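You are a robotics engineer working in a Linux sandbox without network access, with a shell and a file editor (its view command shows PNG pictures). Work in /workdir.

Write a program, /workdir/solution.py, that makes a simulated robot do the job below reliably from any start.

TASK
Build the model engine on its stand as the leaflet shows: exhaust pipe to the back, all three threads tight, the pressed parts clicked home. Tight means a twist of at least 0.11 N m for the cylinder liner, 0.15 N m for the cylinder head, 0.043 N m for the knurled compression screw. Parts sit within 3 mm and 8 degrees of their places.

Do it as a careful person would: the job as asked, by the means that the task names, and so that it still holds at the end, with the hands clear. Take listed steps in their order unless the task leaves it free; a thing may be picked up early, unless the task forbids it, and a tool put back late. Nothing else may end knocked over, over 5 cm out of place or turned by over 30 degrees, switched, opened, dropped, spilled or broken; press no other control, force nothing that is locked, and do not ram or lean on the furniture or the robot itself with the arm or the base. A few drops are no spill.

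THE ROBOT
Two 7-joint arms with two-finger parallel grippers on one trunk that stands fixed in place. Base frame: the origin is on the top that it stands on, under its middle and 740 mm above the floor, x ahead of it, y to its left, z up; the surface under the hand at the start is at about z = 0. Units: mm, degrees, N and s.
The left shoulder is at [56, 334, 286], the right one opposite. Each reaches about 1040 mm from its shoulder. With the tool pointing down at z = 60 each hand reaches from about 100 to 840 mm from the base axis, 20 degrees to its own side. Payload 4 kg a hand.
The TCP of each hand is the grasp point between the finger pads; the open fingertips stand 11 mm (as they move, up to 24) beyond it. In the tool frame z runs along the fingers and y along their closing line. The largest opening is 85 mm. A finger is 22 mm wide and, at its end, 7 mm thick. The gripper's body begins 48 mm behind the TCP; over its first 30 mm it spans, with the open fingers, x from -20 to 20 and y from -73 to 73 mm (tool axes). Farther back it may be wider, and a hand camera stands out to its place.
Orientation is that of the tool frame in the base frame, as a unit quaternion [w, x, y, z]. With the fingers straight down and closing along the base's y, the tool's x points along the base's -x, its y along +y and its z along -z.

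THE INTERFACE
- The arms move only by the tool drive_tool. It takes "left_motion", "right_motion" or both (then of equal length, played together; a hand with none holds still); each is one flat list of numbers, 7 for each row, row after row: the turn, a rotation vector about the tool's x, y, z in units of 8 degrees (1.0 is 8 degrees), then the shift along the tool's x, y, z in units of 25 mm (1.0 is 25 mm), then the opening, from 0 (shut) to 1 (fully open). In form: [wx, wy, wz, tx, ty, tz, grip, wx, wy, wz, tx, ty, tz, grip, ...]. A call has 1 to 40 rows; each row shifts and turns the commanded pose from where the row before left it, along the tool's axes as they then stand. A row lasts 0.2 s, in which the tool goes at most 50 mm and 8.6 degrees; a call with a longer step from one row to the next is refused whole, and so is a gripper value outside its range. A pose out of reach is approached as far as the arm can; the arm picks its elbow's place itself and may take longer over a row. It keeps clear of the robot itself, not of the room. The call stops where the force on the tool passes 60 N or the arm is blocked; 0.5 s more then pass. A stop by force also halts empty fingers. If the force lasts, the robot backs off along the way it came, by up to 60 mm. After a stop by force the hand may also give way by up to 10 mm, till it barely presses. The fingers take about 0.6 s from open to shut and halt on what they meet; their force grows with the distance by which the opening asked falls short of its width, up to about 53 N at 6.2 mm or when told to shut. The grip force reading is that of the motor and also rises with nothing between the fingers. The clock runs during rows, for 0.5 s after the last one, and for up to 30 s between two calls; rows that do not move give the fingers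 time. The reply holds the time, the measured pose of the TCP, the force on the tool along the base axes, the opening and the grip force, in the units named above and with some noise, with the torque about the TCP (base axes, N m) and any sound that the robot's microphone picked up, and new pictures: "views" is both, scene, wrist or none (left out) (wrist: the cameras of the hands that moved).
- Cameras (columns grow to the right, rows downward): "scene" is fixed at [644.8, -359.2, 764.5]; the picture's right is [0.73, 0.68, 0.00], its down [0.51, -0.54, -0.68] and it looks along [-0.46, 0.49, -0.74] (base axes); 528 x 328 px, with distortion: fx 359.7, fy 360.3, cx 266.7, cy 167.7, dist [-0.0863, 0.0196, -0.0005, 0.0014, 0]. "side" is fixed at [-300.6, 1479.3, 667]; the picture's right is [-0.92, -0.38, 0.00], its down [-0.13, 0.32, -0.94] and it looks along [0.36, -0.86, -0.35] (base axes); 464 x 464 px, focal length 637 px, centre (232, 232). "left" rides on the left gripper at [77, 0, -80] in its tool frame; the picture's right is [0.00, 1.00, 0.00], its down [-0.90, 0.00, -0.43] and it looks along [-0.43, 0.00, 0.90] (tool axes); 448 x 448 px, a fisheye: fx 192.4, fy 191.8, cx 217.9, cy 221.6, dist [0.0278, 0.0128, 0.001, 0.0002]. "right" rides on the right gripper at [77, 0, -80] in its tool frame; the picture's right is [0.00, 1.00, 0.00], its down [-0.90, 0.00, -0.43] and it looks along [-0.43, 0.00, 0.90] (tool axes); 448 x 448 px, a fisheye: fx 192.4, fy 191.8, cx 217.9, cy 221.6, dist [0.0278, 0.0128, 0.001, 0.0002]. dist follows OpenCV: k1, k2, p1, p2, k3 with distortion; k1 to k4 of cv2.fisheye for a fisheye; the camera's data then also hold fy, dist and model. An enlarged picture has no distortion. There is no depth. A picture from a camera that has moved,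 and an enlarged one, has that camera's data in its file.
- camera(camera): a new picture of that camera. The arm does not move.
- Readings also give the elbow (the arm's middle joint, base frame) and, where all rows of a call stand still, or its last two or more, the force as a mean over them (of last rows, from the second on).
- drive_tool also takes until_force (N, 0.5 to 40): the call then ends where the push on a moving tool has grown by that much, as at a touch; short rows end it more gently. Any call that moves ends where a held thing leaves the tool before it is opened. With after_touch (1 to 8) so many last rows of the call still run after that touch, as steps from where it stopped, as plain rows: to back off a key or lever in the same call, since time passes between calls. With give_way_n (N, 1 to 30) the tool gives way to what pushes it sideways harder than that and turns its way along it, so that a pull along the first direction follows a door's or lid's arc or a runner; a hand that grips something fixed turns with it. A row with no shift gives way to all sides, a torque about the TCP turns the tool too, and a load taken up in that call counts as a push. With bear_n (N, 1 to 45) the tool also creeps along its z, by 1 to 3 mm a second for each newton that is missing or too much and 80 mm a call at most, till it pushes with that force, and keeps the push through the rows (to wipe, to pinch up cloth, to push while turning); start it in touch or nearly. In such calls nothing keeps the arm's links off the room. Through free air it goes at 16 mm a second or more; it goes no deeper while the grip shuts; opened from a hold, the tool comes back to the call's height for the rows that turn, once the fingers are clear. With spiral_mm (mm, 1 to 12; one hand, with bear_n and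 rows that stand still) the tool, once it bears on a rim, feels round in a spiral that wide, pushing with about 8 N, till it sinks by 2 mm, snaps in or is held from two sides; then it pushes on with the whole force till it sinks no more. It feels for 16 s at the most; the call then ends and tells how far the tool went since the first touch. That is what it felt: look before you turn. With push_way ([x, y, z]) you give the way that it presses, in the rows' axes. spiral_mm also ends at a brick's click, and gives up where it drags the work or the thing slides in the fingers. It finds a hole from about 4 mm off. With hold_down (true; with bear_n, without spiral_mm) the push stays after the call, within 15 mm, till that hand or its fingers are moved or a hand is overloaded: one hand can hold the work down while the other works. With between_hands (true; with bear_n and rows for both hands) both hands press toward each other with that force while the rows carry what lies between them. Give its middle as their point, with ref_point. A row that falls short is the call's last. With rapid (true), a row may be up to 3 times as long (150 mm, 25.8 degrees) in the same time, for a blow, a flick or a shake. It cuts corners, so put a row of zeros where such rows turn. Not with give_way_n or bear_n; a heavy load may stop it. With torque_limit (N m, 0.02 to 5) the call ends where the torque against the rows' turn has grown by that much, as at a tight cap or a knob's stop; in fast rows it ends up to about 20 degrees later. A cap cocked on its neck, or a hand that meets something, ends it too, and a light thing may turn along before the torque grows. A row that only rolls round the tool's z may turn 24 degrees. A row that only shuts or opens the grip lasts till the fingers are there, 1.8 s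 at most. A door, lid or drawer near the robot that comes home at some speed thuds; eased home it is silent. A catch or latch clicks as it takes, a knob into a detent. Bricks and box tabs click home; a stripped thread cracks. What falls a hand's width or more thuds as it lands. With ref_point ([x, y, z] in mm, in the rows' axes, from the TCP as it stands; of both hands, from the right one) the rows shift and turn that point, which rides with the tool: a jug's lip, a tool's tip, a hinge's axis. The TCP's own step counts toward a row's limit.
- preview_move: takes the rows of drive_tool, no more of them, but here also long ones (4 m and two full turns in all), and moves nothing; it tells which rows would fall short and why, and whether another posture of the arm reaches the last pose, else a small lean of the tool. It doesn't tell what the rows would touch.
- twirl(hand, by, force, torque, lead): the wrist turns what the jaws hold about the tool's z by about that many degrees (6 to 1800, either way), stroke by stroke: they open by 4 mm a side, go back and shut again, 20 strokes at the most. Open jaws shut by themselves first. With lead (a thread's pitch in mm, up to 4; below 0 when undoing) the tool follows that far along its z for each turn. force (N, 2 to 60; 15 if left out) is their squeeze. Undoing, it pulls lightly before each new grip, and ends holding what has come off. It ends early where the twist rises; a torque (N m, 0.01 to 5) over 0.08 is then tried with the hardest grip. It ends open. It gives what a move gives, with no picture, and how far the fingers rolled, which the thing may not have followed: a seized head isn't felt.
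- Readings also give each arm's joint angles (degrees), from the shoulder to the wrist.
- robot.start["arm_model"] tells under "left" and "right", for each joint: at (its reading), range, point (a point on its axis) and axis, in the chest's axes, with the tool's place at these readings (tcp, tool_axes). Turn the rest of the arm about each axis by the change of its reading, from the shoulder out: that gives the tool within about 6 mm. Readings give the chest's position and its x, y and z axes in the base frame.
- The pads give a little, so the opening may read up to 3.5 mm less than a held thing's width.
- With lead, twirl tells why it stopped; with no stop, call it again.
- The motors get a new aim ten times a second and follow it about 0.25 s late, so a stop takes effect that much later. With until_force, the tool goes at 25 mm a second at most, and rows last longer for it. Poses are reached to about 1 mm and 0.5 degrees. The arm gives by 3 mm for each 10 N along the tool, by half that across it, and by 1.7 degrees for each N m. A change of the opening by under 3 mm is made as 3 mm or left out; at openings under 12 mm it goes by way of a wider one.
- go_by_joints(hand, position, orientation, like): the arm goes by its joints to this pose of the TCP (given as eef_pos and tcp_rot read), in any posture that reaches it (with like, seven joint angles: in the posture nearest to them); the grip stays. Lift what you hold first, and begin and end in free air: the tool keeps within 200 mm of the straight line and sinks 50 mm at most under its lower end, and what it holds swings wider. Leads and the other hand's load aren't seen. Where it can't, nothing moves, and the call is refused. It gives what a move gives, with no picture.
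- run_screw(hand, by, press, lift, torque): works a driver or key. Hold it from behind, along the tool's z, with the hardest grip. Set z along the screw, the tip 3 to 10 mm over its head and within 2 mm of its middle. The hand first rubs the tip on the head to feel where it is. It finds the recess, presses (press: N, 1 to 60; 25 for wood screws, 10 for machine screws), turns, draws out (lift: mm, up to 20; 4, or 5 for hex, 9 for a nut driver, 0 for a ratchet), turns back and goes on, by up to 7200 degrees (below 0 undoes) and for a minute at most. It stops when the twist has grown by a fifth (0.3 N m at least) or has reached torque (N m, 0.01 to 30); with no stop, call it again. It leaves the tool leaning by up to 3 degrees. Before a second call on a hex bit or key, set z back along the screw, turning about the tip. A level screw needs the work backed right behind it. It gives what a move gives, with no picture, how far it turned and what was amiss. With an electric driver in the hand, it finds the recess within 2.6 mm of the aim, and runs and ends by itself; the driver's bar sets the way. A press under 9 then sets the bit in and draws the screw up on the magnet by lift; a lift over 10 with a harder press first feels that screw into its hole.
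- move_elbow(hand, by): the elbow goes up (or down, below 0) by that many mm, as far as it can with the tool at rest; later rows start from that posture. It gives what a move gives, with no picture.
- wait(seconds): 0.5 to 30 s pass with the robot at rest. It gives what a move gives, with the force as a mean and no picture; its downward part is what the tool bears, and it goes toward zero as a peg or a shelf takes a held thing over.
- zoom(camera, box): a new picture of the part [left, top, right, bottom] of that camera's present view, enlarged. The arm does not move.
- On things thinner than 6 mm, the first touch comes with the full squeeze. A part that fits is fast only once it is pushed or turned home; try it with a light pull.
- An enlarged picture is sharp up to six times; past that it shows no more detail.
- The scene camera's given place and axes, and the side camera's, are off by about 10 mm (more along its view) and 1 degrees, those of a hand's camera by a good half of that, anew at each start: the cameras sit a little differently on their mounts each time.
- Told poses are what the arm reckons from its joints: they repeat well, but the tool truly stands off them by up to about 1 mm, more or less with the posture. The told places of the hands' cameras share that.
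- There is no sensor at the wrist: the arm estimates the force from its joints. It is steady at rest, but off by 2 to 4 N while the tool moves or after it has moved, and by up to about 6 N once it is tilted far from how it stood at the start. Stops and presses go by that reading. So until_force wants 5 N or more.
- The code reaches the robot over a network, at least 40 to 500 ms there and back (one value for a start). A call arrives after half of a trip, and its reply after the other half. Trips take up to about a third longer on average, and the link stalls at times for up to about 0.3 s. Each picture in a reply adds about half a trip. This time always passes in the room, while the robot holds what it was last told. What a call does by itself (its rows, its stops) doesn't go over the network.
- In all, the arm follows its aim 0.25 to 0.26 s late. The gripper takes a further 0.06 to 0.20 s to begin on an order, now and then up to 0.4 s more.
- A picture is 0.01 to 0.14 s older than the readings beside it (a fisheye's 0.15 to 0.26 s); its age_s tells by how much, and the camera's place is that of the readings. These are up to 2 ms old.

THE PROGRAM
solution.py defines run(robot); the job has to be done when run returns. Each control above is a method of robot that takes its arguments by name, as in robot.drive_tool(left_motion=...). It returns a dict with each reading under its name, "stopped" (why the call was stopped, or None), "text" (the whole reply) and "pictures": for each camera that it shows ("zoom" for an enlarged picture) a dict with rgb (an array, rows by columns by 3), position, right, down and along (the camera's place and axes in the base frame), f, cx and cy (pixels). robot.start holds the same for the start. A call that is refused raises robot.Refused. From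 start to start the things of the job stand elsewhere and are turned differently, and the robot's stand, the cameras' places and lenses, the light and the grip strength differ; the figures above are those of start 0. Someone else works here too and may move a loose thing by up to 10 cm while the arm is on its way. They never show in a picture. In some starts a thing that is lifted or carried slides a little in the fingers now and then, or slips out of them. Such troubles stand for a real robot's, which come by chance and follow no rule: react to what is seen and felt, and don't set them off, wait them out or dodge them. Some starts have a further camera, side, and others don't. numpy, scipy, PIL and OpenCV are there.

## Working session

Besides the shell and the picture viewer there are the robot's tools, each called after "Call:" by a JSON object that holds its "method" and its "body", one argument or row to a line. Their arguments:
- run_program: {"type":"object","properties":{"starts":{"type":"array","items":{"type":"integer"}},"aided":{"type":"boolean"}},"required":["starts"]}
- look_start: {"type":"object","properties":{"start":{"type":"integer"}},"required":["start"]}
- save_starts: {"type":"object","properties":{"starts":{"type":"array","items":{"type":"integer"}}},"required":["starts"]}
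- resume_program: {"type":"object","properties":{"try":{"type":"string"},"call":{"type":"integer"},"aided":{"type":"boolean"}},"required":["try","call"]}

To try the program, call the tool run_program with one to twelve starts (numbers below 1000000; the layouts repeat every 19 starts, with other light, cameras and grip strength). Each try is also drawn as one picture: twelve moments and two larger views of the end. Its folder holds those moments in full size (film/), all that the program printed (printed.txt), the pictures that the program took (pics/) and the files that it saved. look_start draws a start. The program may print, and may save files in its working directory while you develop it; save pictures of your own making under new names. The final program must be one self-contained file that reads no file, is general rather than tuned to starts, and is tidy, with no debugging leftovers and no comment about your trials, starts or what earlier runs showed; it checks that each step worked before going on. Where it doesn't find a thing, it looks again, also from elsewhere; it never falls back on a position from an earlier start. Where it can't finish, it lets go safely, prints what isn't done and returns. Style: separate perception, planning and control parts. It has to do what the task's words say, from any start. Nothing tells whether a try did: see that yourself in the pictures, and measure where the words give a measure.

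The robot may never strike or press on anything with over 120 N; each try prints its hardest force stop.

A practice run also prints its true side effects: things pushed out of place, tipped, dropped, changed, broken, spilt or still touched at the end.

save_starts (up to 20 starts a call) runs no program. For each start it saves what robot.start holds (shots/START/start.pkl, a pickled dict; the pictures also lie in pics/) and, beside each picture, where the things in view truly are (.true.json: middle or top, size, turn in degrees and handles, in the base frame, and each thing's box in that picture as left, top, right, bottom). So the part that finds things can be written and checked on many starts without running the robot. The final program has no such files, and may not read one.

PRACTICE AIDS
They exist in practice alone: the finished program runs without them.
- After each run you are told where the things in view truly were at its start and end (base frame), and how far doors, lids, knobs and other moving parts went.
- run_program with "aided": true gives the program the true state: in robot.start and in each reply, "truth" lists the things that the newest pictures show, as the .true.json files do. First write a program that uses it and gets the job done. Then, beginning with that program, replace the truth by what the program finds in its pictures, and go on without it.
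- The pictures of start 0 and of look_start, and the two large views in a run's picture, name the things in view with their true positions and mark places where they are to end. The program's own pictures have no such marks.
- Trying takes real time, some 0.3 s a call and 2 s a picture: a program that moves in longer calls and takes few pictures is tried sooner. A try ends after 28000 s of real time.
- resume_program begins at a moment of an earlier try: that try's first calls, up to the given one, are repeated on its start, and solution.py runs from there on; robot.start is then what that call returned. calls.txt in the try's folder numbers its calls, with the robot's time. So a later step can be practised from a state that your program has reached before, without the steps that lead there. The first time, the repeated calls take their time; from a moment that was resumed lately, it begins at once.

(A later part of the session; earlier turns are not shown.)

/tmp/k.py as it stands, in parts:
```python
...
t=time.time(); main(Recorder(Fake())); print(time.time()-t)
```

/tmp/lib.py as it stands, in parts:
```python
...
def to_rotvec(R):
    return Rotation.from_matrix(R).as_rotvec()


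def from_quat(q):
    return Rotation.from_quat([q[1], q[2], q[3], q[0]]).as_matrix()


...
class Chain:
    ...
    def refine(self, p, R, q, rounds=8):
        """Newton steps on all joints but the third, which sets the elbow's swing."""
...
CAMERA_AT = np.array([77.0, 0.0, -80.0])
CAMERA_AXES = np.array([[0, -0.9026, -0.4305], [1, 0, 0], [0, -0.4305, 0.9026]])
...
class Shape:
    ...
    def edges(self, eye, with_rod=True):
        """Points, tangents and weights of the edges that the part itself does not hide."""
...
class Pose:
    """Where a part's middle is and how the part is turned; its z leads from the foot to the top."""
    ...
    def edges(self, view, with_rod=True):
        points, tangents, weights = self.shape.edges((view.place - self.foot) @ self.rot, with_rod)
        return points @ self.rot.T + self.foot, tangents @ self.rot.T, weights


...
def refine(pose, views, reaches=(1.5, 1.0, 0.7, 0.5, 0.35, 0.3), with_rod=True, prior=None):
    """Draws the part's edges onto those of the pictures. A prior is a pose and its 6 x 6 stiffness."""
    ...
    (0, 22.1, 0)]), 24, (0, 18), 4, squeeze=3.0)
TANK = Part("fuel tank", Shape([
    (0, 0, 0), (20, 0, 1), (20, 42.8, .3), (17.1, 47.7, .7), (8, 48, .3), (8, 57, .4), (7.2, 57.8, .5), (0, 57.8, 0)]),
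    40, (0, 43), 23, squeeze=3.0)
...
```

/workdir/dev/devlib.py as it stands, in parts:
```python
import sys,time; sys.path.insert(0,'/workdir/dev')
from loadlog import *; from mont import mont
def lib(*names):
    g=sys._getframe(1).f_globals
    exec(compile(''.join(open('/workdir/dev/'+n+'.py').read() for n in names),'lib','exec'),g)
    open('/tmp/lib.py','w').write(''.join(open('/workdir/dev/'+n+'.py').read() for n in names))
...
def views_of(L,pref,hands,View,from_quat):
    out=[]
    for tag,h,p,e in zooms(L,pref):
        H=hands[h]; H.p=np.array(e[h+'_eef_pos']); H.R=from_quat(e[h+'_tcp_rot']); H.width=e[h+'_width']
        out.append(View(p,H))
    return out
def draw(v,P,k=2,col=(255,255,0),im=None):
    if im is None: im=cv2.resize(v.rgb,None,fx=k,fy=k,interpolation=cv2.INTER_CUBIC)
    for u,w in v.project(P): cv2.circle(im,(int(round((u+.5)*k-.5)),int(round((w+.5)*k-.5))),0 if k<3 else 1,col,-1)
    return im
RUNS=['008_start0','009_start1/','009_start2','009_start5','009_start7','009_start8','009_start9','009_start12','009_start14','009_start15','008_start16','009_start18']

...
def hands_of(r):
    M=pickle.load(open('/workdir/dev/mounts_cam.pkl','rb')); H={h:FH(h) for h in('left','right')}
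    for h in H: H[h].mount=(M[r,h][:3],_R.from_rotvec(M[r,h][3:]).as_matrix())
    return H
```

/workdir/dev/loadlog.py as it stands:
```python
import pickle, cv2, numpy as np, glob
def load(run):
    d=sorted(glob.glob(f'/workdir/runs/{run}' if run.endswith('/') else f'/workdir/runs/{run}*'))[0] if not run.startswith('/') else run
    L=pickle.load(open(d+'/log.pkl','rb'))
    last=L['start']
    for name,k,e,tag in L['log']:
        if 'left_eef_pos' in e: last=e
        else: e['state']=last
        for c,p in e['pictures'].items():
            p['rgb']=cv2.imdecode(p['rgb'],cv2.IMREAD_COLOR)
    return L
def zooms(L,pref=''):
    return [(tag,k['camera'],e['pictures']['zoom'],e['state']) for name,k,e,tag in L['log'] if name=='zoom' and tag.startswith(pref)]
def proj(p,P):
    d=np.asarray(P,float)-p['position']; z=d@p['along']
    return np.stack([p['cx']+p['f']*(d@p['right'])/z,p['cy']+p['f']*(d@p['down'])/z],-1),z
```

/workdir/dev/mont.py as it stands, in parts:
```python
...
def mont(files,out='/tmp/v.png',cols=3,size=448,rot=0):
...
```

View /tmp/v.png

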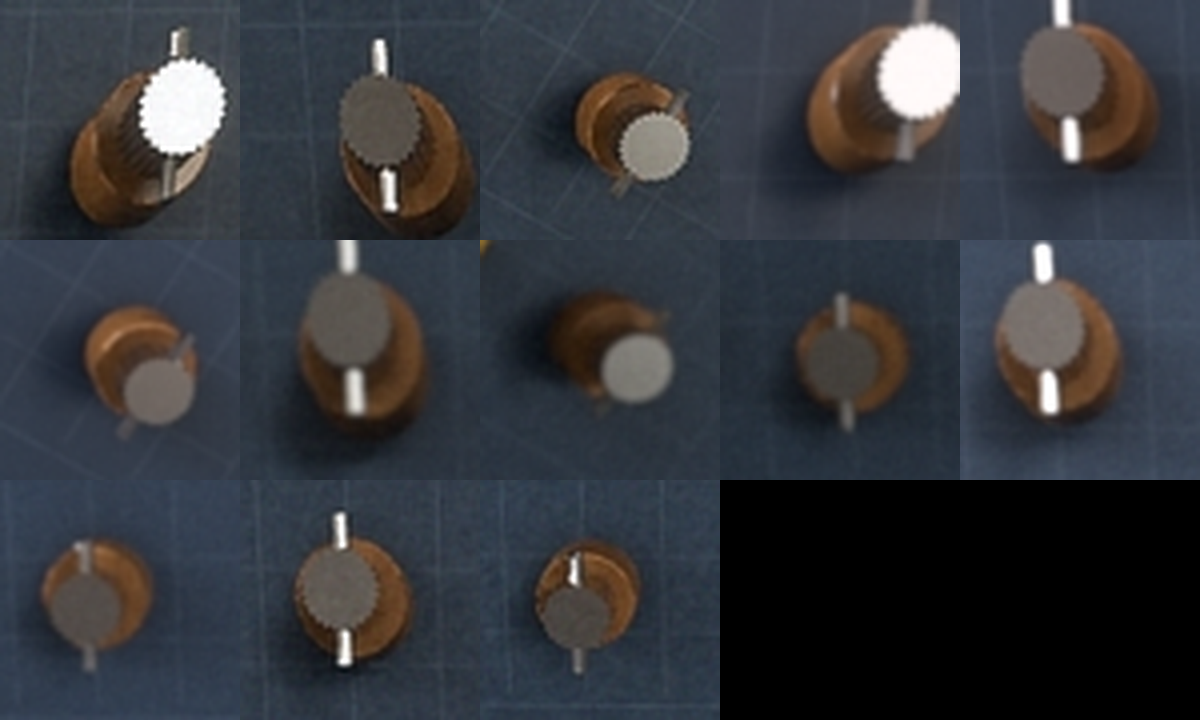

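```bash
cd /workdir; ls runs/022_start9 runs/021_start9; sed -n '/^def main/,$p' solution.py | head -5; for r in 017 021 022; do echo == $r; cut -c1-230 runs/${r}_start9/printed.txt | head -70; done
```

```text
runs/021_start9:
calls.txt
cp_screw2.pkl
film
film.png
log.pkl
pics
printed.txt
solution.py

runs/022_start9:
calls.txt
cp_venturi.pkl
cp_venturi0.pkl
film
film.png
log.pkl
pics
printed.txt
solution.py
def main(robot):
    cell=Cell(robot); sc=cell.scene
    for h in cell.hands: h.line(h.p+(390-h.p[2])*Z)
    sc.fixed['unknown']=Box([450,0,150],[600,1400,300]); 
    for h in cell.hands: h.park()
== 017
   > 1 drive_tool stopped in row 7 (left hand): the force on the tool changed by as much as was asked; the commanded pose now lies on the row's line, as far along as the tool got
[1] touch [ 0.06  0.03 -1.77] [ 2.  -0.8  2.5]
[2] bear 10 [-0.04  0.03 -1.87] [ 2.2 -0.1 10.4]
   > 12 drive_tool stopped in row 5 (left hand): the force on the tool changed by as much as was asked; the commanded pose now lies on the row's line, as far along as the tool got
[12] touch [-0.2  -0.17  1.2 ] [1.5 0.1 1. ]
   > 13 drive_tool heard: snap
[13] bear 30 [-0.2  -0.17 -0.5 ] [-2.5  4.4 31.1]
[14] bear 45 [-0.3  -0.17 -0.6 ] [-4.6  7.3 45.8]
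[16] [(-102.0, [275.0, 15.0, 129.0], 0)]
[22] measured cylinder head left 3 [ 262.24 -350.34   11.26] tilt 0.9 fit 0.71 true [262.0, -350.0, 12.0] t0
[25] hover cylinder head [ 0.23 -0.04  0.01] fit 0.64
[31] gripped cylinder head 42.2 31.4 [0.8 1.6 1.5]
[33] in hand cylinder head [-0.33 -0.49  0.04] [-0.13 -0.93  0.  ] fit 0.73
[35] in hand cylinder head [-0.24  0.21  0.51] [ 0.07  1.51 -0.01] fit 0.72
   > 40 drive_tool stopped in row 11 (left hand): the force on the tool changed by as much as was asked; the commanded pose now lies on the row's line, as far along as the tool got
[40] touch [0.19 0.13 3.35] [ 1.1  1.2 -0.3]
[41] bear 8 [0.19 0.03 3.35] [-0.2  3.3  8.6]
CHECKPOINT head after call 41
   > 42 twirl fingers rolled: 940.0 | strokes: 6
[44] 0.2 [-0.31  0.63  1.25] [ 1.4 -0.5 -0.9] [(-160.0, [275.0, 15.0, 133.0], 0)] [(-104.0, [287.0, 12.0, 93.0], 0)]
   > 45 twirl fingers rolled: 143.0 | strokes: 3 | stopped: the twist at the wrist rose to the torque asked for
[47] 0.2 [-0.11  0.83  1.05] [ 0.4 -0.1  0.7] [(51.0, [275.0, 15.0, 133.0], 0)] [(-103.0, [287.0, 12.0, 93.0], 0)]
   > 48 twirl fingers rolled: 13.0 | strokes: 2 | stopped: the twist at the wrist rose to the torque asked for
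[50] 0.3 [0.09 0.73 1.15] [-0.4  0.  -0.4] [(50.0, [275.0, 15.0, 133.0], 0)] [(-103.0, [287.0, 12.0, 93.0], 0)]
   > 51 twirl fingers rolled: 2.0 | strokes: 2 | stopped: the twist at the wrist rose to the torque asked for
[53] 0.4 [0.49 0.43 1.15] [-0.4  0.3  1.4] [(43.0, [275.0, 15.0, 133.0], 0)] [(-101.0, [287.0, 13.0, 93.0], 0)]
   > 54 twirl fingers rolled: 2.0 | strokes: 2 | stopped: the twist at the wrist rose to the torque asked for
[56] 0.55 [0.59 0.03 0.85] [ 1.8 -0.7  0. ] [(33.0, [275.0, 15.0, 133.0], 0)] [(-104.0, [287.0, 12.0, 93.0], 0)]
[69] measured compression screw right 3 [ 374.52 -269.9    30.52] tilt 0.9 fit 0.58 true [375.0, -270.0, 29.0] t0
[71] hover compression screw [-1.08  0.11  0.  ] fit 0.63
[75] gripped compression screw 16.3 33.0 [-0.5  0.4 -0.3]
[77] in hand compression screw [-0.47 -0.29 -0.1 ] [-0.35 -0.34 -0.  ] fit 0.69
[79] in hand compression screw [-0.09  0.04  0.11] [-0.14  0.1  -0.  ] fit 0.68
   > 83 drive_tool stopped in row 8 (right hand): the force on the tool changed by as much as was asked; the commanded pose now lies on the row's line, as far along as the tool got
[83] touch [ 0.84 -0.16 -0.46] [-0.1  0.   1.5]
[84] bear 5 [ 0.94 -0.06 -0.46] [ 0. -1.  4.]
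[85] 67.65 [(-119.0, [275.0, 15.0, 153.0], 0)]
CHECKPOINT screw after call 85
== 021
[2] 0 0 turned 30.1 [ 1.24 -0.36 -0.36] [ 1.5 -1.5  1.9] Tz -0.030 16.3 32.9  [(-150.0, [275.0, 15.0, 153.0], 0)]
[4] 0 1 turned 30.0 [ 1.34 -1.26 -0.46] [ 1.  -2.   1.6] Tz 0.030 16.3 33.4  [(-179.0, [275.0, 15.0, 153.0], 0)]
[6] 0 2 turned 30.0 [ 1.34 -1.76 -0.46] [ 1.  -3.   3.4] Tz 0.070 16.3 32.6  [(151.0, [275.0, 15.0, 153.0], 0)]
[9] regrip Tz -0.150
[11] 1 0 turned 29.6 [ 0.34 -0.96 -1.96] [-3.  -2.6 -0.6] Tz -0.040 16.3 18.4  [(121.0, [275.0, 15.0, 153.0], 0)]
[13] 1 1 turned 30.3 [ 0.44 -0.96 -2.06] [-1.2 -1.1  0.5] Tz -0.040 16.3 18.8  [(91.0, [275.0, 15.0, 153.0], 0)]
[15] 1 2 turned 30.0 [ 0.54 -0.96 -2.16] [0.1 0.8 0.3] Tz -0.110 16.3 18.8  [(61.0, [275.0, 15.0, 153.0], 0)]
[17] 1 3 turned 30.2 [ 0.64 -0.96 -2.16] [ 0.   0.  -0.8] Tz -0.050 16.3 18.7  [(31.0, [275.0, 15.0, 153.0], 0)]
[19] 1 4 turned 29.9 [ 0.74 -0.96 -2.26] [-3.3 -2.3 -1.3] Tz -0.120 16.3 18.6  [(1.0, [275.0, 15.0, 152.0], 0)]
[21] 1 5 turned 30.2 [ 0.74 -0.96 -2.26] [-1.7 -1.8 -1.4] Tz -0.030 16.3 18.5  [(-29.0, [275.0, 15.0, 152.0], 0)]
[24] regrip Tz 0.060
[26] 2 0 turned 30.1 [ 0.34 -0.66 -1.96] [-0.3 -1.4 -1.7] Tz -0.040 16.3 18.7  [(-59.0, [275.0, 15.0, 152.0], 0)]
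[28] 2 1 turned 30.1 [ 0.44 -0.66 -2.06] [ 0.1 -0.5 -0.4] Tz -0.070 16.3 18.3  [(-89.0, [275.0, 15.0, 152.0], 0)]
[30] 2 2 turned 29.7 [ 0.34 -0.96 -1.96] [ 1.4  0.5 -1.7] Tz -0.020 16.3 18.2  [(-119.0, [275.0, 15.0, 152.0], 0)]
[32] 2 3 turned 29.9 [ 0.44 -0.96 -1.96] [-2.  -0.1 -1. ] Tz 0.020 16.3 18.4  [(-149.0, [275.0, 15.0, 152.0], 0)]
[34] 2 4 turned 30.3 [ 0.44 -0.96 -2.06] [-0.9 -2.2  0. ] Tz -0.120 16.3 19.0  [(-179.0, [275.0, 15.0, 152.0], 0)]
[36] 2 5 turned 30.1 [ 0.54 -1.06 -2.16] [-1.1 -2.6 -2.8] Tz -0.070 16.3 18.4  [(150.0, [275.0, 15.0, 152.0], 0)]
[39] regrip Tz 0.000
[41] 3 0 turned 29.9 [ 0.54 -0.86 -1.66] [-0.2 -0.6 -1. ] Tz -0.060 16.3 18.7  [(121.0, [275.0, 15.0, 152.0], 0)]
[43] 3 1 turned 29.8 [ 0.64 -0.86 -1.76] [ 0.2 -0.4 -2. ] Tz -0.050 16.3 18.1  [(91.0, [275.0, 15.0, 152.0], 0)]
[45] 3 2 turned 30.1 [ 0.64 -0.86 -1.96] [ 0.7  0.6 -0.8] Tz -0.040 16.3 18.4  [(61.0, [275.0, 15.0, 152.0], 0)]
[47] 3 3 turned 30.2 [ 0.54 -0.86 -2.06] [-2.3  1.  -3.1] Tz -0.040 16.3 18.4  [(31.0, [275.0, 15.0, 152.0], 0)]
[49] 3 4 turned 29.8 [ 0.64 -0.86 -2.16] [-1.4 -1.1 -1.8] Tz -0.080 16.3 18.4  [(1.0, [275.0, 15.0, 151.0], 0)]
[51] 3 5 turned 30.3 [ 0.74 -0.86 -2.26] [-0.6 -2.  -1.9] Tz -0.080 16.3 18.3  [(-29.0, [275.0, 15.0, 151.0], 0)]
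[54] regrip Tz -0.030
[56] 4 0 turned 29.7 [ 0.74 -0.86 -1.86] [ 1.1  2.3 -2.4] Tz 0.010 16.3 18.9  [(-59.0, [275.0, 15.0, 151.0], 0)]
[58] 4 1 turned 30.1 [ 0.74 -0.86 -1.96] [-0.9 -0.9 -1.4] Tz 0.030 16.3 18.0  [(-89.0, [275.0, 15.0, 151.0], 0)]
[60] 4 2 turned 30.3 [ 0.64 -0.76 -2.06] [-1.5 -0.8 -0.4] Tz -0.130 16.3 18.4  [(-119.0, [276.0, 15.0, 151.0], 0)]
[62] 4 3 turned 29.6 [ 0.54 -0.86 -2.16] [ 0.   0.8 -0.6] Tz -0.030 16.3 19.2  [(-149.0, [275.0, 15.0, 151.0], 0)]
[64] 4 4 turned 30.3 [ 0.54 -0.86 -2.26] [ 0.1  0.4 -2. ] Tz -0.050 16.3 18.7  [(-179.0, [275.0, 15.0, 151.0], 0)]
[66] 4 5 turned 29.9 [ 0.24 -0.86 -2.36] [ 0.1 -1.5 -1.4] Tz -0.030 16.3 18.9  [(151.0, [275.0, 15.0, 151.0], 0)]
[69] regrip Tz -0.080
[71] 5 0 turned 29.8 [ 0.24 -0.36 -2.06] [ 1.3  1.3 -2.8] Tz -0.010 16.3 19.0  [(121.0, [275.0, 15.0, 151.0], 0)]
[73] 5 1 turned 30.1 [ 0.44 -0.26 -2.16] [ 1.1  0.  -2.5] Tz -0.090 16.3 18.4  [(91.0, [275.0, 15.0, 151.0], 0)]
[75] 5 2 turned 29.8 [ 0.64 -0.36 -2.26] [-0.2 -0.4 -1.3] Tz 0.030 16.3 18.6  [(61.0, [275.0, 15.0, 151.0], 0)]
[77] 5 3 turned 30.0 [ 0.74 -0.56 -2.36] [ 0.1  0.3 -1.4] Tz -0.120 16.3 18.8  [(31.0, [275.0, 15.0, 151.0], 0)]
[79] 5 4 turned 30.4 [ 0.64 -0.56 -2.46] [ 3.4 -2.6 -2.2] Tz -0.090 16.3 18.2  [(1.0, [275.0, 15.0, 150.0], 0)]
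[81] 5 5 turned 30.0 [ 0.74 -1.06 -2.26] [ 2.2  0.  -1.8] Tz 0.030 16.3 18.9  [(-29.0, [275.0, 15.0, 150.0], 0)]
[84] regrip Tz -0.050
[86] 6 0 turned 29.7 [ 0.64 -1.06 -1.36] [ 0.3 -1.3 -1.1] Tz -0.120 16.3 18.8  [(-59.0, [275.0, 15.0, 150.0], 0)]
[88] 6 1 turned 30.2 [ 0.54 -0.96 -1.46] [-1.  -1.  -0.5] Tz 0.050 16.3 18.3  [(-89.0, [275.0, 16.0, 150.0], 0)]
[90] 6 2 turned 30.0 [ 0.44 -0.96 -1.56] [-2.  -1.1 -3.1] Tz -0.030 16.3 18.7  [(-119.0, [275.0, 16.0, 150.0], 0)]
[92] 6 3 turned 29.7 [ 1.14 -0.26 -1.56] [-0.7 -0.1 -1.7] Tz 0.140 16.3 19.3  [(-120.0, [275.0, 16.0, 150.0], 0)]
[94] 6 4 turned 29.7 [ 4.04  1.14 -2.06] [ 5.7  5.3 -2.3] Tz 0.710 21.8 39.7  [(-124.0, [273.0, 15.0, 151.0], 1)]
CHECKPOINT screw2 after call 94
== 022
{'cylinder liner': (array([274.27,  14.64, 104.01]), 0.0), 'exhaust ring': (array([274.78,  14.52,  94.23]), 0.16269957153357112), 'finned jacket': (array([275.17,  15.32, 109.93]), 0.052684516164228014), 'contra piston': (array([
CHECKPOINT venturi0 after call 4
[13] measured venturi left 3 [424.24 106.62  23.29] tilt 91.1 fit 0.75 true [424.0, 107.0, 23.0] t90
[13] turn left 45 [ 2.  0. 25.] 2.38 [390.   160.    27.95] 0.0
[15] hover venturi [-0.13  1.3  -0.01] fit 0.82
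[18] gripped venturi 15.6 28.6 [-0.8 -0.3 -0.1]
[20] in hand venturi [0.57 0.13 0.67] [0.22 0.84 0.23] fit 0.75
   REFUSED 21 go_by_joints it found no way there; nothing moved
[25] in hand venturi [-0.38 -0.35 -0.13] [0.03 0.14 0.03] fit 0.77
   > 27 drive_tool stopped in row 7 (left hand): the force on the tool changed by as much as was asked; the commanded pose now lies on the row's line, as far along as the tool got
[27] set down [-0.05  0.32  1.52] [-0.4  1.4  0.9] stopped in row 7 (left hand): the force on the tool changed by as much as was asked; the commanded pose now lies on the row's line, as far along as the tool got
[36] measured venturi left 3 [390.26 160.52  27.41] tilt 0.5 fit 0.77 true [390.0, 161.0, 28.0] t0
[39] hover venturi [0.48 0.32 0.  ] fit 0.90
[42] gripped venturi 16.0 26.5 [ 0.4 -0.6 -0.4]
[44] in hand venturi [-0.11 -0.36  0.35] [-0.21  0.4   0.  ] fit 0.83
[46] in hand venturi [-0.51 -0.3  -0.33] [-0.2  -0.82  0.  ] fit 0.80
CHECKPOINT venturi after call 49
   > 51 drive_tool stopped in row 8 (left hand): the force on the tool changed by as much as was asked; the commanded pose now lies on the row's line, as far along as the tool got
[51] touch [0.74 0.02 1.57] [-0.2 -0.1  1.5]
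   > 52 drive_tool 
[52] bear 10 [ 0.74 -0.08  1.37] [-0.2 -0.1  9. ]
   > 53 drive_tool heard: snap
[53] bear 20 [ 1.14 -0.08 -1.73] [ 1.6  4.1 15.7]
   > 54 drive_tool 
[54] bear 30 [ 1.24 -0.68 -3.93] [ 0.   3.7 29.3]
   > 55 drive_tool 
[55] bear 40 [ 1.24 -0.68 -3.93] [-1.3  5.4 39. ]
[56] [(-58.0, [275.0, 63.0, 80.0], 0)]
```

```bash
cd /workdir; for r in 017 021 022 023; do echo == $r; sed -n '/^def main/,$p' runs/${r}_start9/solution.py; done; tail -8 runs/023_start9/printed.txt | cut -c1-250
```

```text
== 017
def main(robot):
    cell,hand,held,goal,p,R=restore('/workdir/runs/016_start9/cp_piston.pkl'); part=PISTON
    base=lambda h: h.stand.at(Stand.BORE-6*Z)
    probe(hand,p,R,(10,),3); cell.let_go(hand,part,held)
    press(cell,hand,cell.scene.poses[part].at(15.1),R,(30,45)); log(tinfo(hand,part))
    part=HEAD; goals=lambda h: stood(part,base(h)+44*Z)
    hand,held,goal,p,R=over(cell,part,goals,(part,),20)
    probe(hand,p,R,(8,)); hand.load=np.zeros((0,4))
    checkpoint((cell,hand,held,goal,p,R),'head'); robot.verbose=True
    for tq in (0.2,0.2,0.3,0.4,0.55):
        hand.read(robot.twirl(hand=hand.name,by=1800,force=20,torque=tq,lead=1.0)); log(tq,hand.p-p,hand.force,tinfo(hand,part),tinfo(hand,RING))
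    robot.verbose=False
    hand.opening=hand.width; cell.let_go(hand,part,held)
    top=cell.scene.poses[HEAD].at(22.8)[2]-base(hand)[2]
    part=SCREW; goals=lambda h: stood(part,base(h)+(top-5)*Z)
    hand,held,goal,p,R=over(cell,part,goals,(part,),10)
    probe(hand,p,R,(5,),8); log(top,tinfo(hand,part))
    checkpoint((cell,hand,held,goal,p,R),'screw')
== 021
def main(robot):
    cell,hand,held,goal,p,R=restore('/workdir/runs/017_start9/cp_screw.pkl'); part=SCREW; hand.load=np.zeros((0,4))
    def spin(deg,rate,lead=0,**o):
        n=int(np.ceil(abs(deg)/rate)); R0=hand.R.copy(); hand.drive([hand.row([0,0,lead*deg/360/n],[0,0,deg/n])]*n+[hand.row()]*3,**o); return np.degrees(to_rotvec(R0.T@hand.R))[2]
    last=None; stuck=0
    for k in range(12):
        for j in range(3 if k==0 else 6):
            a=spin(30,6,0.8); t=tinfo(hand,part)
            log(k,j,'turned %.1f'%a,hand.p-p,hand.force,'Tz %.3f'%hand.torque[2],hand.width,hand.grasp_force,(hand.stopped or '')[:60],t)
            if last is not None and t and abs(wrap(t[0][0]-last,180))<15: stuck+=1
            if t: last=t[0][0]
            if stuck>=2: break
        if stuck>=2: break
        hand.set_opening(40); spin(-180,24); hand.set_opening(16.2-3); log('regrip Tz %.3f'%hand.torque[2])
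    checkpoint((cell,hand,held,goal,p,R),'screw2')
== 022
def main(robot):
    cell,hand,held,goal,p,R=restore('/workdir/runs/021_start9/cp_screw2.pkl'); part=SCREW; hand.load=np.zeros((0,4))
    for h in cell.hands: h.read(robot.start)
    hand.zoom(goal.centre,30)
    cell.let_go(hand,part,held)
    cell.scene.poses[SCREW]=Pose(SCREW.shape,hand.stand.at(Stand.BORE)*[1,1,0]+[0,0,150.5],turn(Z,150))
    print({p.name:(q.centre,q.tilt) for p,q in cell.scene.poses.items()})
    checkpoint(cell,'venturi0')
    part=VENTURI; goals=lambda h: stood(part,h.stand.at(Stand.INTAKE-8*Z))
    hand,held,goal,p,R=over(cell,part,goals,(part,),12)
    checkpoint((cell,hand,held,goal,p,R),'venturi')
    robot.verbose=True
    hand.zoom(goal.centre,30)
    probe(hand,p,R,(10,20,30,40),2); log(tinfo(hand,part))
== 023
def main(robot):
    cell,hand,held,goal,p,R=restore('/workdir/runs/022_start9/cp_venturi.pkl'); part=VENTURI
    for h in cell.hands: h.read(robot.start)
    cell.let_go(hand,part,held); cell.scene.poses[part]=goal
    robot.verbose=False
    press(cell,hand,goal.at(25.9),R,(20,44)); log(tinfo(hand,part))
    for part,foot,rise in ((FILTER,Stand.INTAKE+(25.9-8-7)*Z,11),(TANK,Stand.CRADLE*[1,1,0]+Stand.PLATE*Z,18),(CAP,Stand.CRADLE*[1,1,0]+(Stand.PLATE+57.8-9)*Z,13)):
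        checkpoint(cell,part.name.split()[-1]+'0')
        goals=lambda h: stood(part,h.stand.at(foot))
        hand,held,goal,p,R=over(cell,part,goals,(part,),rise)
        checkpoint((cell,hand,held,goal,p,R),part.name.split()[-1])
        hand.zoom(goal.centre,40)
        probe(hand,p,R,(6,10),2); log(tinfo(hand,part))
        cell.let_go(hand,part,held); cell.scene.poses[part]=goal; log(tinfo(hand,part))
        press(cell,hand,goal.at(part.shape.length),R,(10,15,20,30,44)); log(tinfo(hand,part))
    for h in cell.hands: h.park()
    checkpoint(cell,'end')
[138] bear 10 [0.57 1.16 1.09] [-0.7 -1.2 10.1]
[139] bear 15 [0.97 1.16 0.89] [-1.2 -2.2 14.6]
   > 140 drive_tool heard: snap
[140] bear 20 [ 0.77  0.66 -0.41] [-1.6 -2.2 19.1]
[141] bear 30 [ 1.07  0.86 -0.61] [-3.  -4.5 29.1]
[142] bear 44 [ 1.17  0.76 -0.91] [-4.6 -6.2 45.2]
[144] [(76.0, [276.0, -58.0, 85.0], 0)]
CHECKPOINT end after call 146
```

```bash
cd /workdir/dev; cat > /tmp/s2.py <<'E'
import sys; sys.path.insert(0,'/workdir/dev')
from devlib import *
lib('a_geom','kin','space','view','shape','parts')
ims=[]
for r in ['008_start0','009_start5','009_start9']:
    L=load(r); H=hands_of(r); T={t['name']:t for t in L['start']['truth']}
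    tags=sorted({z[0] for z in zooms(L)}); 
    if r=='008_start0': print(tags)
    tag=[t for t in tags if 'tank' in t and 'cap' not in t][0]
    V=views_of(L,tag,H,View,from_quat); c=np.array(T['fuel tank']['centre'],float); print(T['fuel tank'])
    p=refine(Pose(TANK.shape,c,np.eye(3)),V); print(p.centre,p.foot,p.fit)
    q=Pose(TANK.shape,p.centre*[1,1,0]+[0,0,c[2]-30+28.9],np.eye(3))
    for v in V[:2]: ims+= [draw(v,q.edges(v)[0],1)]
mont(ims,cols=3,size=448)
E
python3 /tmp/s2.py
```

```text
['air filter', 'contra piston', 'cylinder head', 'cylinder liner', 'exhaust ring', 'finned jacket', 'fuel tank', 'intake venturi', 'knurled compression screw', 'over', 'stand', 'tank cap']
{'name': 'fuel tank', 'centre': [335.0, -57.0, 45.0], 'size': [40.0, 40.0, 59.0], 'yaw': 92.0, 'tilt': 0, 'foot_top_z': [15.0, 74.0]}
[335.33 -55.9   46.31] [335.23 -55.77  17.41] 0.5392244988497532
{'name': 'fuel tank', 'centre': [363.0, -150.0, 45.0], 'size': [40.0, 40.0, 59.0], 'yaw': -177.0, 'tilt': 0, 'foot_top_z': [15.0, 74.0]}
[ 362.28 -149.9    44.99] [ 362.31 -149.86   16.09] 0.5174167590677489
{'name': 'fuel tank', 'centre': [431.0, -112.0, 45.0], 'size': [40.0, 40.0, 59.0], 'yaw': 164.0, 'tilt': 0, 'foot_top_z': [15.0, 74.0]}
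[ 430.15 -112.37   45.34] [ 430.22 -112.49   16.45] 0.621653110181471
```

View /tmp/v.png

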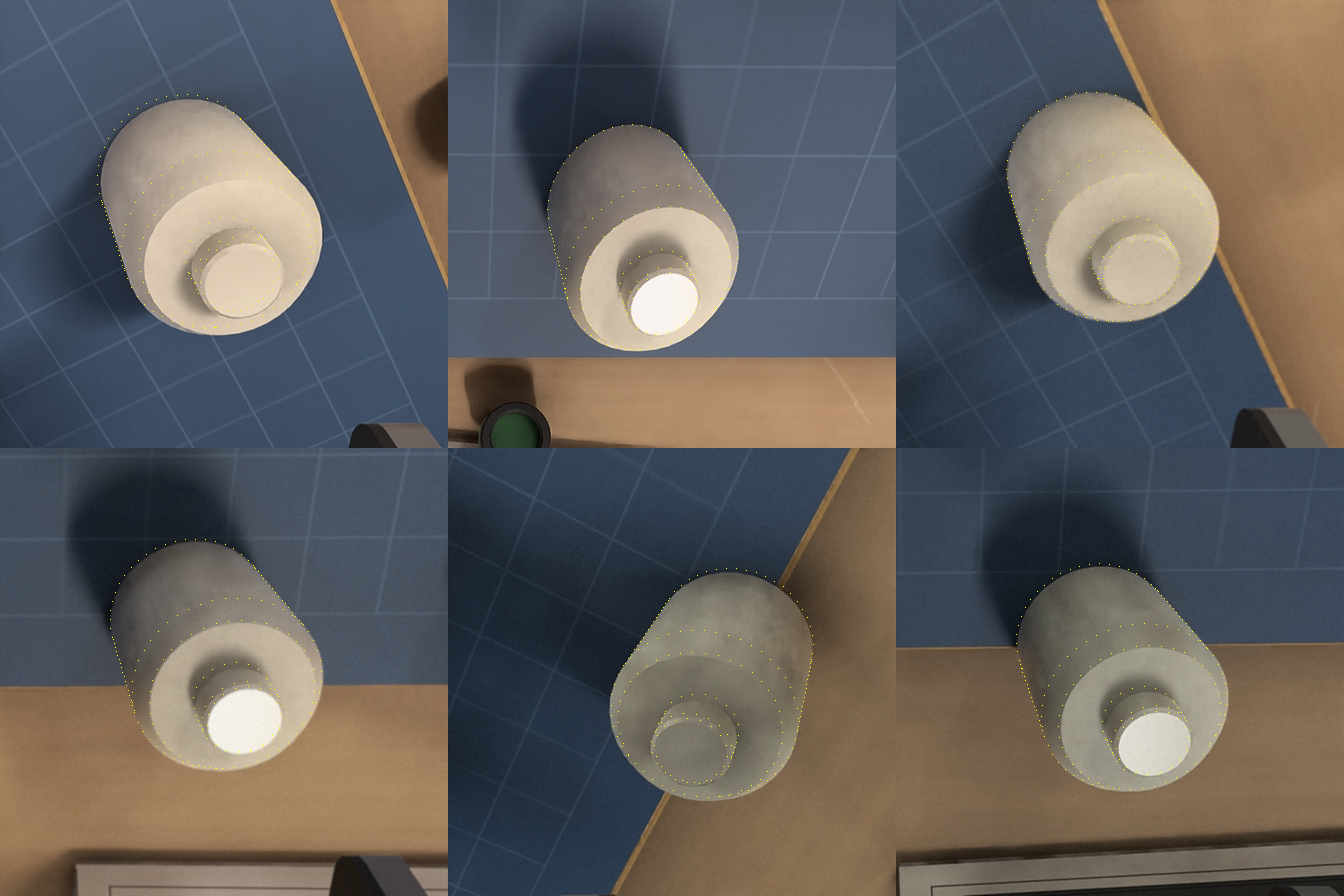

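```bash
cd /workdir/dev; python3 - <<'E'
import sys; sys.path.insert(0,'/workdir/dev')
from devlib import *
L=load('009_start9')
for t in L['start']['truth']: print(t)
L=load('023_start9')
for n,k,e,tag in L['log'][::-1]:
    if e.get('truth'):
        for t in e['truth']: print(t)
        break
E
cat ../runs/023_start9/calls.txt | tail -3; ls ../runs/023_start9
```

```text
{'name': 'exhaust ring', 'centre': [265.0, 287.0, 21.0], 'size': [42.0, 67.0, 12.0], 'yaw': -55.0, 'tilt': 0, 'foot_top_z': [15.0, 27.0]}
{'name': 'finned jacket', 'centre': [418.0, 182.0, 26.0], 'size': [44.0, 44.0, 22.0], 'yaw': -147.0, 'tilt': 0, 'foot_top_z': [15.0, 37.0]}
{'name': 'fuel tank', 'centre': [431.0, -112.0, 45.0], 'size': [40.0, 40.0, 59.0], 'yaw': 164.0, 'tilt': 0, 'foot_top_z': [15.0, 74.0]}
{'name': 'cylinder liner', 'centre': [176.0, -14.0, 23.0], 'size': [37.0, 37.0, 52.0], 'yaw': 161.0, 'tilt': 76, 'foot_top_z': [-2.0, 48.0]}
{'name': 'contra piston', 'centre': [370.0, 280.0, 23.0], 'size': [21.0, 21.0, 15.0], 'yaw': -90.0, 'tilt': 0, 'foot_top_z': [15.0, 30.0]}
{'name': 'cylinder head', 'centre': [262.0, -350.0, 12.0], 'size': [42.0, 42.0, 23.0], 'yaw': 45.0, 'tilt': 0, 'foot_top_z': [0.0, 23.0]}
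{'name': 'knurled compression screw', 'centre': [375.0, -270.0, 29.0], 'size': [30.0, 16.0, 28.0], 'yaw': -90.0, 'tilt': 0, 'foot_top_z': [15.0, 43.0]}
{'name': 'intake venturi', 'centre': [424.0, 107.0, 23.0], 'size': [16.0, 16.0, 26.0], 'yaw': -170.0, 'tilt': 90, 'foot_top_z': [12.0, 34.0]}
{'name': 'air filter', 'centre': [420.0, 8.0, 27.0], 'size': [24.0, 24.0, 24.0], 'yaw': 91.0, 'tilt': 0, 'foot_top_z': [15.0, 39.0]}
{'name': 'tank cap', 'centre': [291.0, -147.0, 22.0], 'size': [23.0, 23.0, 14.0], 'yaw': 91.0, 'tilt': 0, 'foot_top_z': [15.0, 29.0]}
{'name': 'model engine leaflet', 'centre': [596.0, 51.0, 133.0], 'size': [420.0, 193.0, 265.0], 'yaw': -87.0, 'tilt': 0, 'foot_top_z': [0.0, 265.0]}
{'name': 'engine crankcase', 'centre': [275.0, 10.0, 59.0], 'size': [210.0, 100.0, 88.0], 'yaw': -90.0, 'tilt': 0, 'foot_top_z': [15.0, 103.0]}
{'name': 'engine board', 'centre': [315.0, 10.0, 15.0], 'size': [660.0, 240.0, 29.0], 'yaw': -90.0, 'tilt': 0, 'foot_top_z': [0.0, 29.0]}
{'name': 'club t-shirt', 'centre': [444.0, -465.0, 35.0], 'corners': [[416.0, -565.0, 6.0], [546.0, -529.0, 8.0], [482.0, -380.0, 10.0], [335.0, -397.0, 4.0]], 'top_z': 127.0, 'own_corners': [[363.0, -461.0, 2.0], [439.0, -442.0, 1.0], [460.0, -563.0, 1.0], [383.0, -392.0, 3.0]], 'lies_open': 0.17, 'neck': [535.0, -518.0, 2.0]}
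{'name': 'exhaust ring', 'centre': [288.0, 13.0, 93.0], 'size': [42.0, 67.0, 12.0], 'yaw': -104.0, 'tilt': 0, 'foot_top_z': [87.0, 99.0]}
{'name': 'finned jacket', 'centre': [276.0, 15.0, 110.0], 'size': [44.0, 44.0, 22.0], 'yaw': -161.0, 'tilt': 0, 'foot_top_z': [99.0, 121.0]}
{'name': 'fuel tank', 'centre': [276.0, -58.0, 57.0], 'size': [40.0, 40.0, 59.0], 'yaw': 30.0, 'tilt': 0, 'foot_top_z': [27.0, 86.0]}
{'name': 'cylinder head', 'centre': [276.0, 16.0, 133.0], 'size': [42.0, 42.0, 23.0], 'yaw': 33.0, 'tilt': 0, 'foot_top_z': [121.0, 144.0]}
{'name': 'knurled compression screw', 'centre': [276.0, 16.0, 150.0], 'size': [30.0, 16.0, 28.0], 'yaw': -120.0, 'tilt': 0, 'foot_top_z': [136.0, 164.0]}
{'name': 'intake venturi', 'centre': [276.0, 64.0, 80.0], 'size': [16.0, 16.0, 26.0], 'yaw': -59.0, 'tilt': 0, 'foot_top_z': [67.0, 93.0]}
{'name': 'air filter', 'centre': [276.0, 64.0, 99.0], 'size': [24.0, 24.0, 24.0], 'yaw': -59.0, 'tilt': 0, 'foot_top_z': [87.0, 111.0]}
{'name': 'tank cap', 'centre': [276.0, -58.0, 85.0], 'size': [23.0, 23.0, 14.0], 'yaw': 76.0, 'tilt': 0, 'foot_top_z': [78.0, 92.0]}
539 1243.5 s zoom
540 1246.4 s go_by_joints
541 1249.3 s go_by_joints
calls.txt
cp_cap.pkl
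cp_cap0.pkl
cp_end.pkl
cp_filter.pkl
cp_filter0.pkl
cp_tank.pkl
cp_tank0.pkl
film
film.png
log.pkl
pics
printed.txt
solution.py
```

```bash
cd /workdir/dev; cat > /tmp/s3.py <<'E'
import sys; sys.path.insert(0,'/workdir/dev')
from devlib import *
lib('a_geom','kin','space')
for r in ['023_start9','017_start9','025_start19']:
    L=load(r); prev=None; print(r, {h:(np.array(L['start']['pictures'][h]['position'])-L['start'][h+'_eef_pos'])@from_quat(L['start'][h+'_tcp_rot']) for h in ('left','right')})
    for i,(n,k,e,tag) in enumerate(L['log'],1):
        if n=='zoom':
            h=k['camera']; s=e['state']; p=e['pictures']['zoom']; R=from_quat(s[h+'_tcp_rot'])
            A=np.column_stack([p['right'],p['down'],p['along']])
            if i<70: print(i,prev,(np.array(p['position'])-s[h+'_eef_pos'])@R-CAMERA_AT, np.degrees(to_rotvec((R@CAMERA_AXES).T@A)),p.get('age_s'),[x for x in e if x not in('pictures','state','truth')] if i<8 else '')
        prev=n
E
python3 /tmp/s3.py | cut -c1-200
```

```text
Traceback (most recent call last):
  File "/tmp/s3.py", line 5, in <module>
    L=load(r); prev=None; print(r, {h:(np.array(L['start']['pictures'][h]['position'])-L['start'][h+'_eef_pos'])@from_quat(L['start'][h+'_tcp_rot']) for h in ('left','right')})
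                                                ~~~~~~~~~~~~~~~~~~~~~~^^^
KeyError: 'left'
```

```bash
cd /workdir/dev; sed -i "s/; print(r, {h.*$/; print(r)/" /tmp/s3.py; python3 /tmp/s3.py | cut -c1-200
```

```text
023_start9
11 drive_tool [-0.29 -0.59  0.41] [-0.07  0.04 -0.04] 0.238 
13 go_by_joints [-0.34 -0.57  0.48] [-0.1   0.08  0.03] 0.249 
15 go_by_joints [ 0.1  -0.39  0.1 ] [-0.06 -0.06 -0.01] 0.242 
17 go_by_joints [-0.21 -0.3   0.32] [-0.1  -0.12  0.  ] 0.245 
20 go_by_joints [-0.24 -0.06  0.28] [0.17 0.04 0.01] 0.24 
25 drive_tool [0.14 0.39 0.71] [ 0.09 -0.02 -0.02] 0.231 
30 go_by_joints [ 0.01 -0.45  0.31] [-0.05 -0.11 -0.07] 0.227 
36 drive_tool [-0.2  -0.06  0.5 ] [-0.1  -0.11 -0.  ] 0.226 
40 drive_tool [-0.11 -0.17  0.19] [-0.05 -0.12 -0.08] 0.254 
44 drive_tool [ 0.3  -0.37  0.9 ] [-0.11 -0.09 -0.08] 0.246 
57 drive_tool [ 0.05 -0.4   0.93] [-0.16 -0.02 -0.  ] 0.225 
62 go_by_joints [-0.1  -0.01 -0.1 ] [-0.15 -0.03 -0.06] 0.219 
64 go_by_joints [-1.05  0.44 -0.72] [-0.01 -0.09 -0.02] 0.215 
66 go_by_joints [-0.54  0.54 -0.9 ] [-0.07 -0.03 -0.01] 0.213 
69 go_by_joints [ 0.54  0.13 -0.66] [-0.01  0.12 -0.  ] 0.236 
017_start9
16 drive_tool [-0.02 -0.4   0.44] [ 0.04  0.01 -0.06] 0.243 
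18 go_by_joints [-0.06 -0.32  0.8 ] [-0.06  0.02 -0.04] 0.227 
20 go_by_joints [-0.43 -0.4   0.13] [-0.08 -0.07  0.03] 0.244 
22 go_by_joints [ 0.   -0.02  0.6 ] [-0.06 -0.04  0.09] 0.228 
25 go_by_joints [ 0.03 -0.76  0.33] [-0.04 -0.04 -0.01] 0.237 
33 drive_tool [-0.02 -0.57  0.13] [-0.07 -0.02  0.03] 0.227 
35 go_by_joints [-0.08 -0.29  0.52] [-0.04  0.   -0.02] 0.235 
43 twirl [-0.06  0.19  0.38] [ 0.11  0.09 -0.01] 0.227 
44 zoom [-0.06  0.19  0.38] [ 0.11  0.09 -0.01] 0.236 
46 twirl [-0.51  0.07  0.31] [-0.02  0.09  0.11] 0.236 
47 zoom [-0.41  0.05  0.31] [-0.02  0.09  0.11] 0.236 
49 twirl [-0.42 -0.15  0.02] [0.06 0.18 0.  ] 0.242 
50 zoom [-0.42 -0.15  0.12] [ 0.06  0.17 -0.  ] 0.251 
52 twirl [-0.76  0.07  0.32] [0.05 0.16 0.03] 0.253 
53 zoom [-0.76  0.07  0.42] [0.05 0.16 0.03] 0.242 
55 twirl [-0.11  0.43  0.31] [-0.06  0.09 -0.01] 0.248 
56 zoom [-0.18  0.36  0.31] [-0.06  0.09 -0.01] 0.247 
64 go_by_joints [-0.63  0.4  -1.12] [ 0.04 -0.03 -0.05] 0.225 
66 go_by_joints [-0.85  0.18 -1.1 ] [-0.01 -0.16 -0.07] 0.228 
69 go_by_joints [-0.57  0.06 -0.49] [-0.1  -0.13 -0.05] 0.214 
025_start19
7 go_by_joints [-0.21 -0.62 -0.03] [-0.04  0.01  0.1 ] 0.191 ['stopped', 'text', '2.44 times; it has an f, cx and cy of its own']
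9 go_by_joints [-0.31  0.36  0.18] [ 0.08 -0.07  0.06] 0.187 
11 go_by_joints [-0.65 -0.8  -0.05] [ 0.07  0.02 -0.11] 0.187 
13 go_by_joints [0.03 0.31 0.24] [ 0.02 -0.04 -0.  ] 0.208 
15 go_by_joints [-0.54  0.25  0.22] [ 0.1  -0.16  0.42] 0.206 
17 go_by_joints [ 0.41 -0.31  0.57] [-0.08  0.06  0.05] 0.207 
21 go_by_joints [ 0.7  -0.2  -0.54] [-0.05 -0.01 -0.17] 0.253 
23 go_by_joints [ 0.13 -0.8  -0.52] [0.1  0.05 0.  ] 0.23 
25 go_by_joints [ 0.28  0.33 -0.73] [ 0.14 -0.03  0.09] 0.253 
27 go_by_joints [ 0.8  -0.9  -0.53] [ 0.    0.06 -0.04] 0.24 
31 go_by_joints [ 0.3  -0.24  0.12] [0.03 0.05 0.05] 0.209 
33 go_by_joints [-0.05 -0.38  0.66] [-0.01 -0.01  0.04] 0.196 
35 go_by_joints [-0.03 -0.07  0.25] [-0.    0.04 -0.01] 0.208 
37 go_by_joints [-0.31 -1.12  0.73] [0.08 0.19 0.08] 0.199 
39 go_by_joints [-0.23 -0.2   0.7 ] [ 0.06 -0.02  0.06] 0.187 
41 go_by_joints [-0.21  0.18  0.65] [-0.03  0.07  0.07] 0.21 
46 go_by_joints [-0.51 -0.49 -0.52] [ 0.   -0.05  0.  ] 0.235 
48 go_by_joints [ 0.34  0.07 -0.62] [ 0.1  -0.06  0.01] 0.247 
50 go_by_joints [ 0.74  0.5  -0.54] [-0.01 -0.03 -0.02] 0.244 
52 go_by_joints [ 0.82  0.6  -0.27] [-0.    0.02  0.13] 0.245 
54 go_by_joints [ 0.31  0.37 -1.03] [ 0.06 -0.   -0.04] 0.245 
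56 go_by_joints [-0.45  0.49 -0.66] [-0.03  0.06  0.01] 0.254 
```

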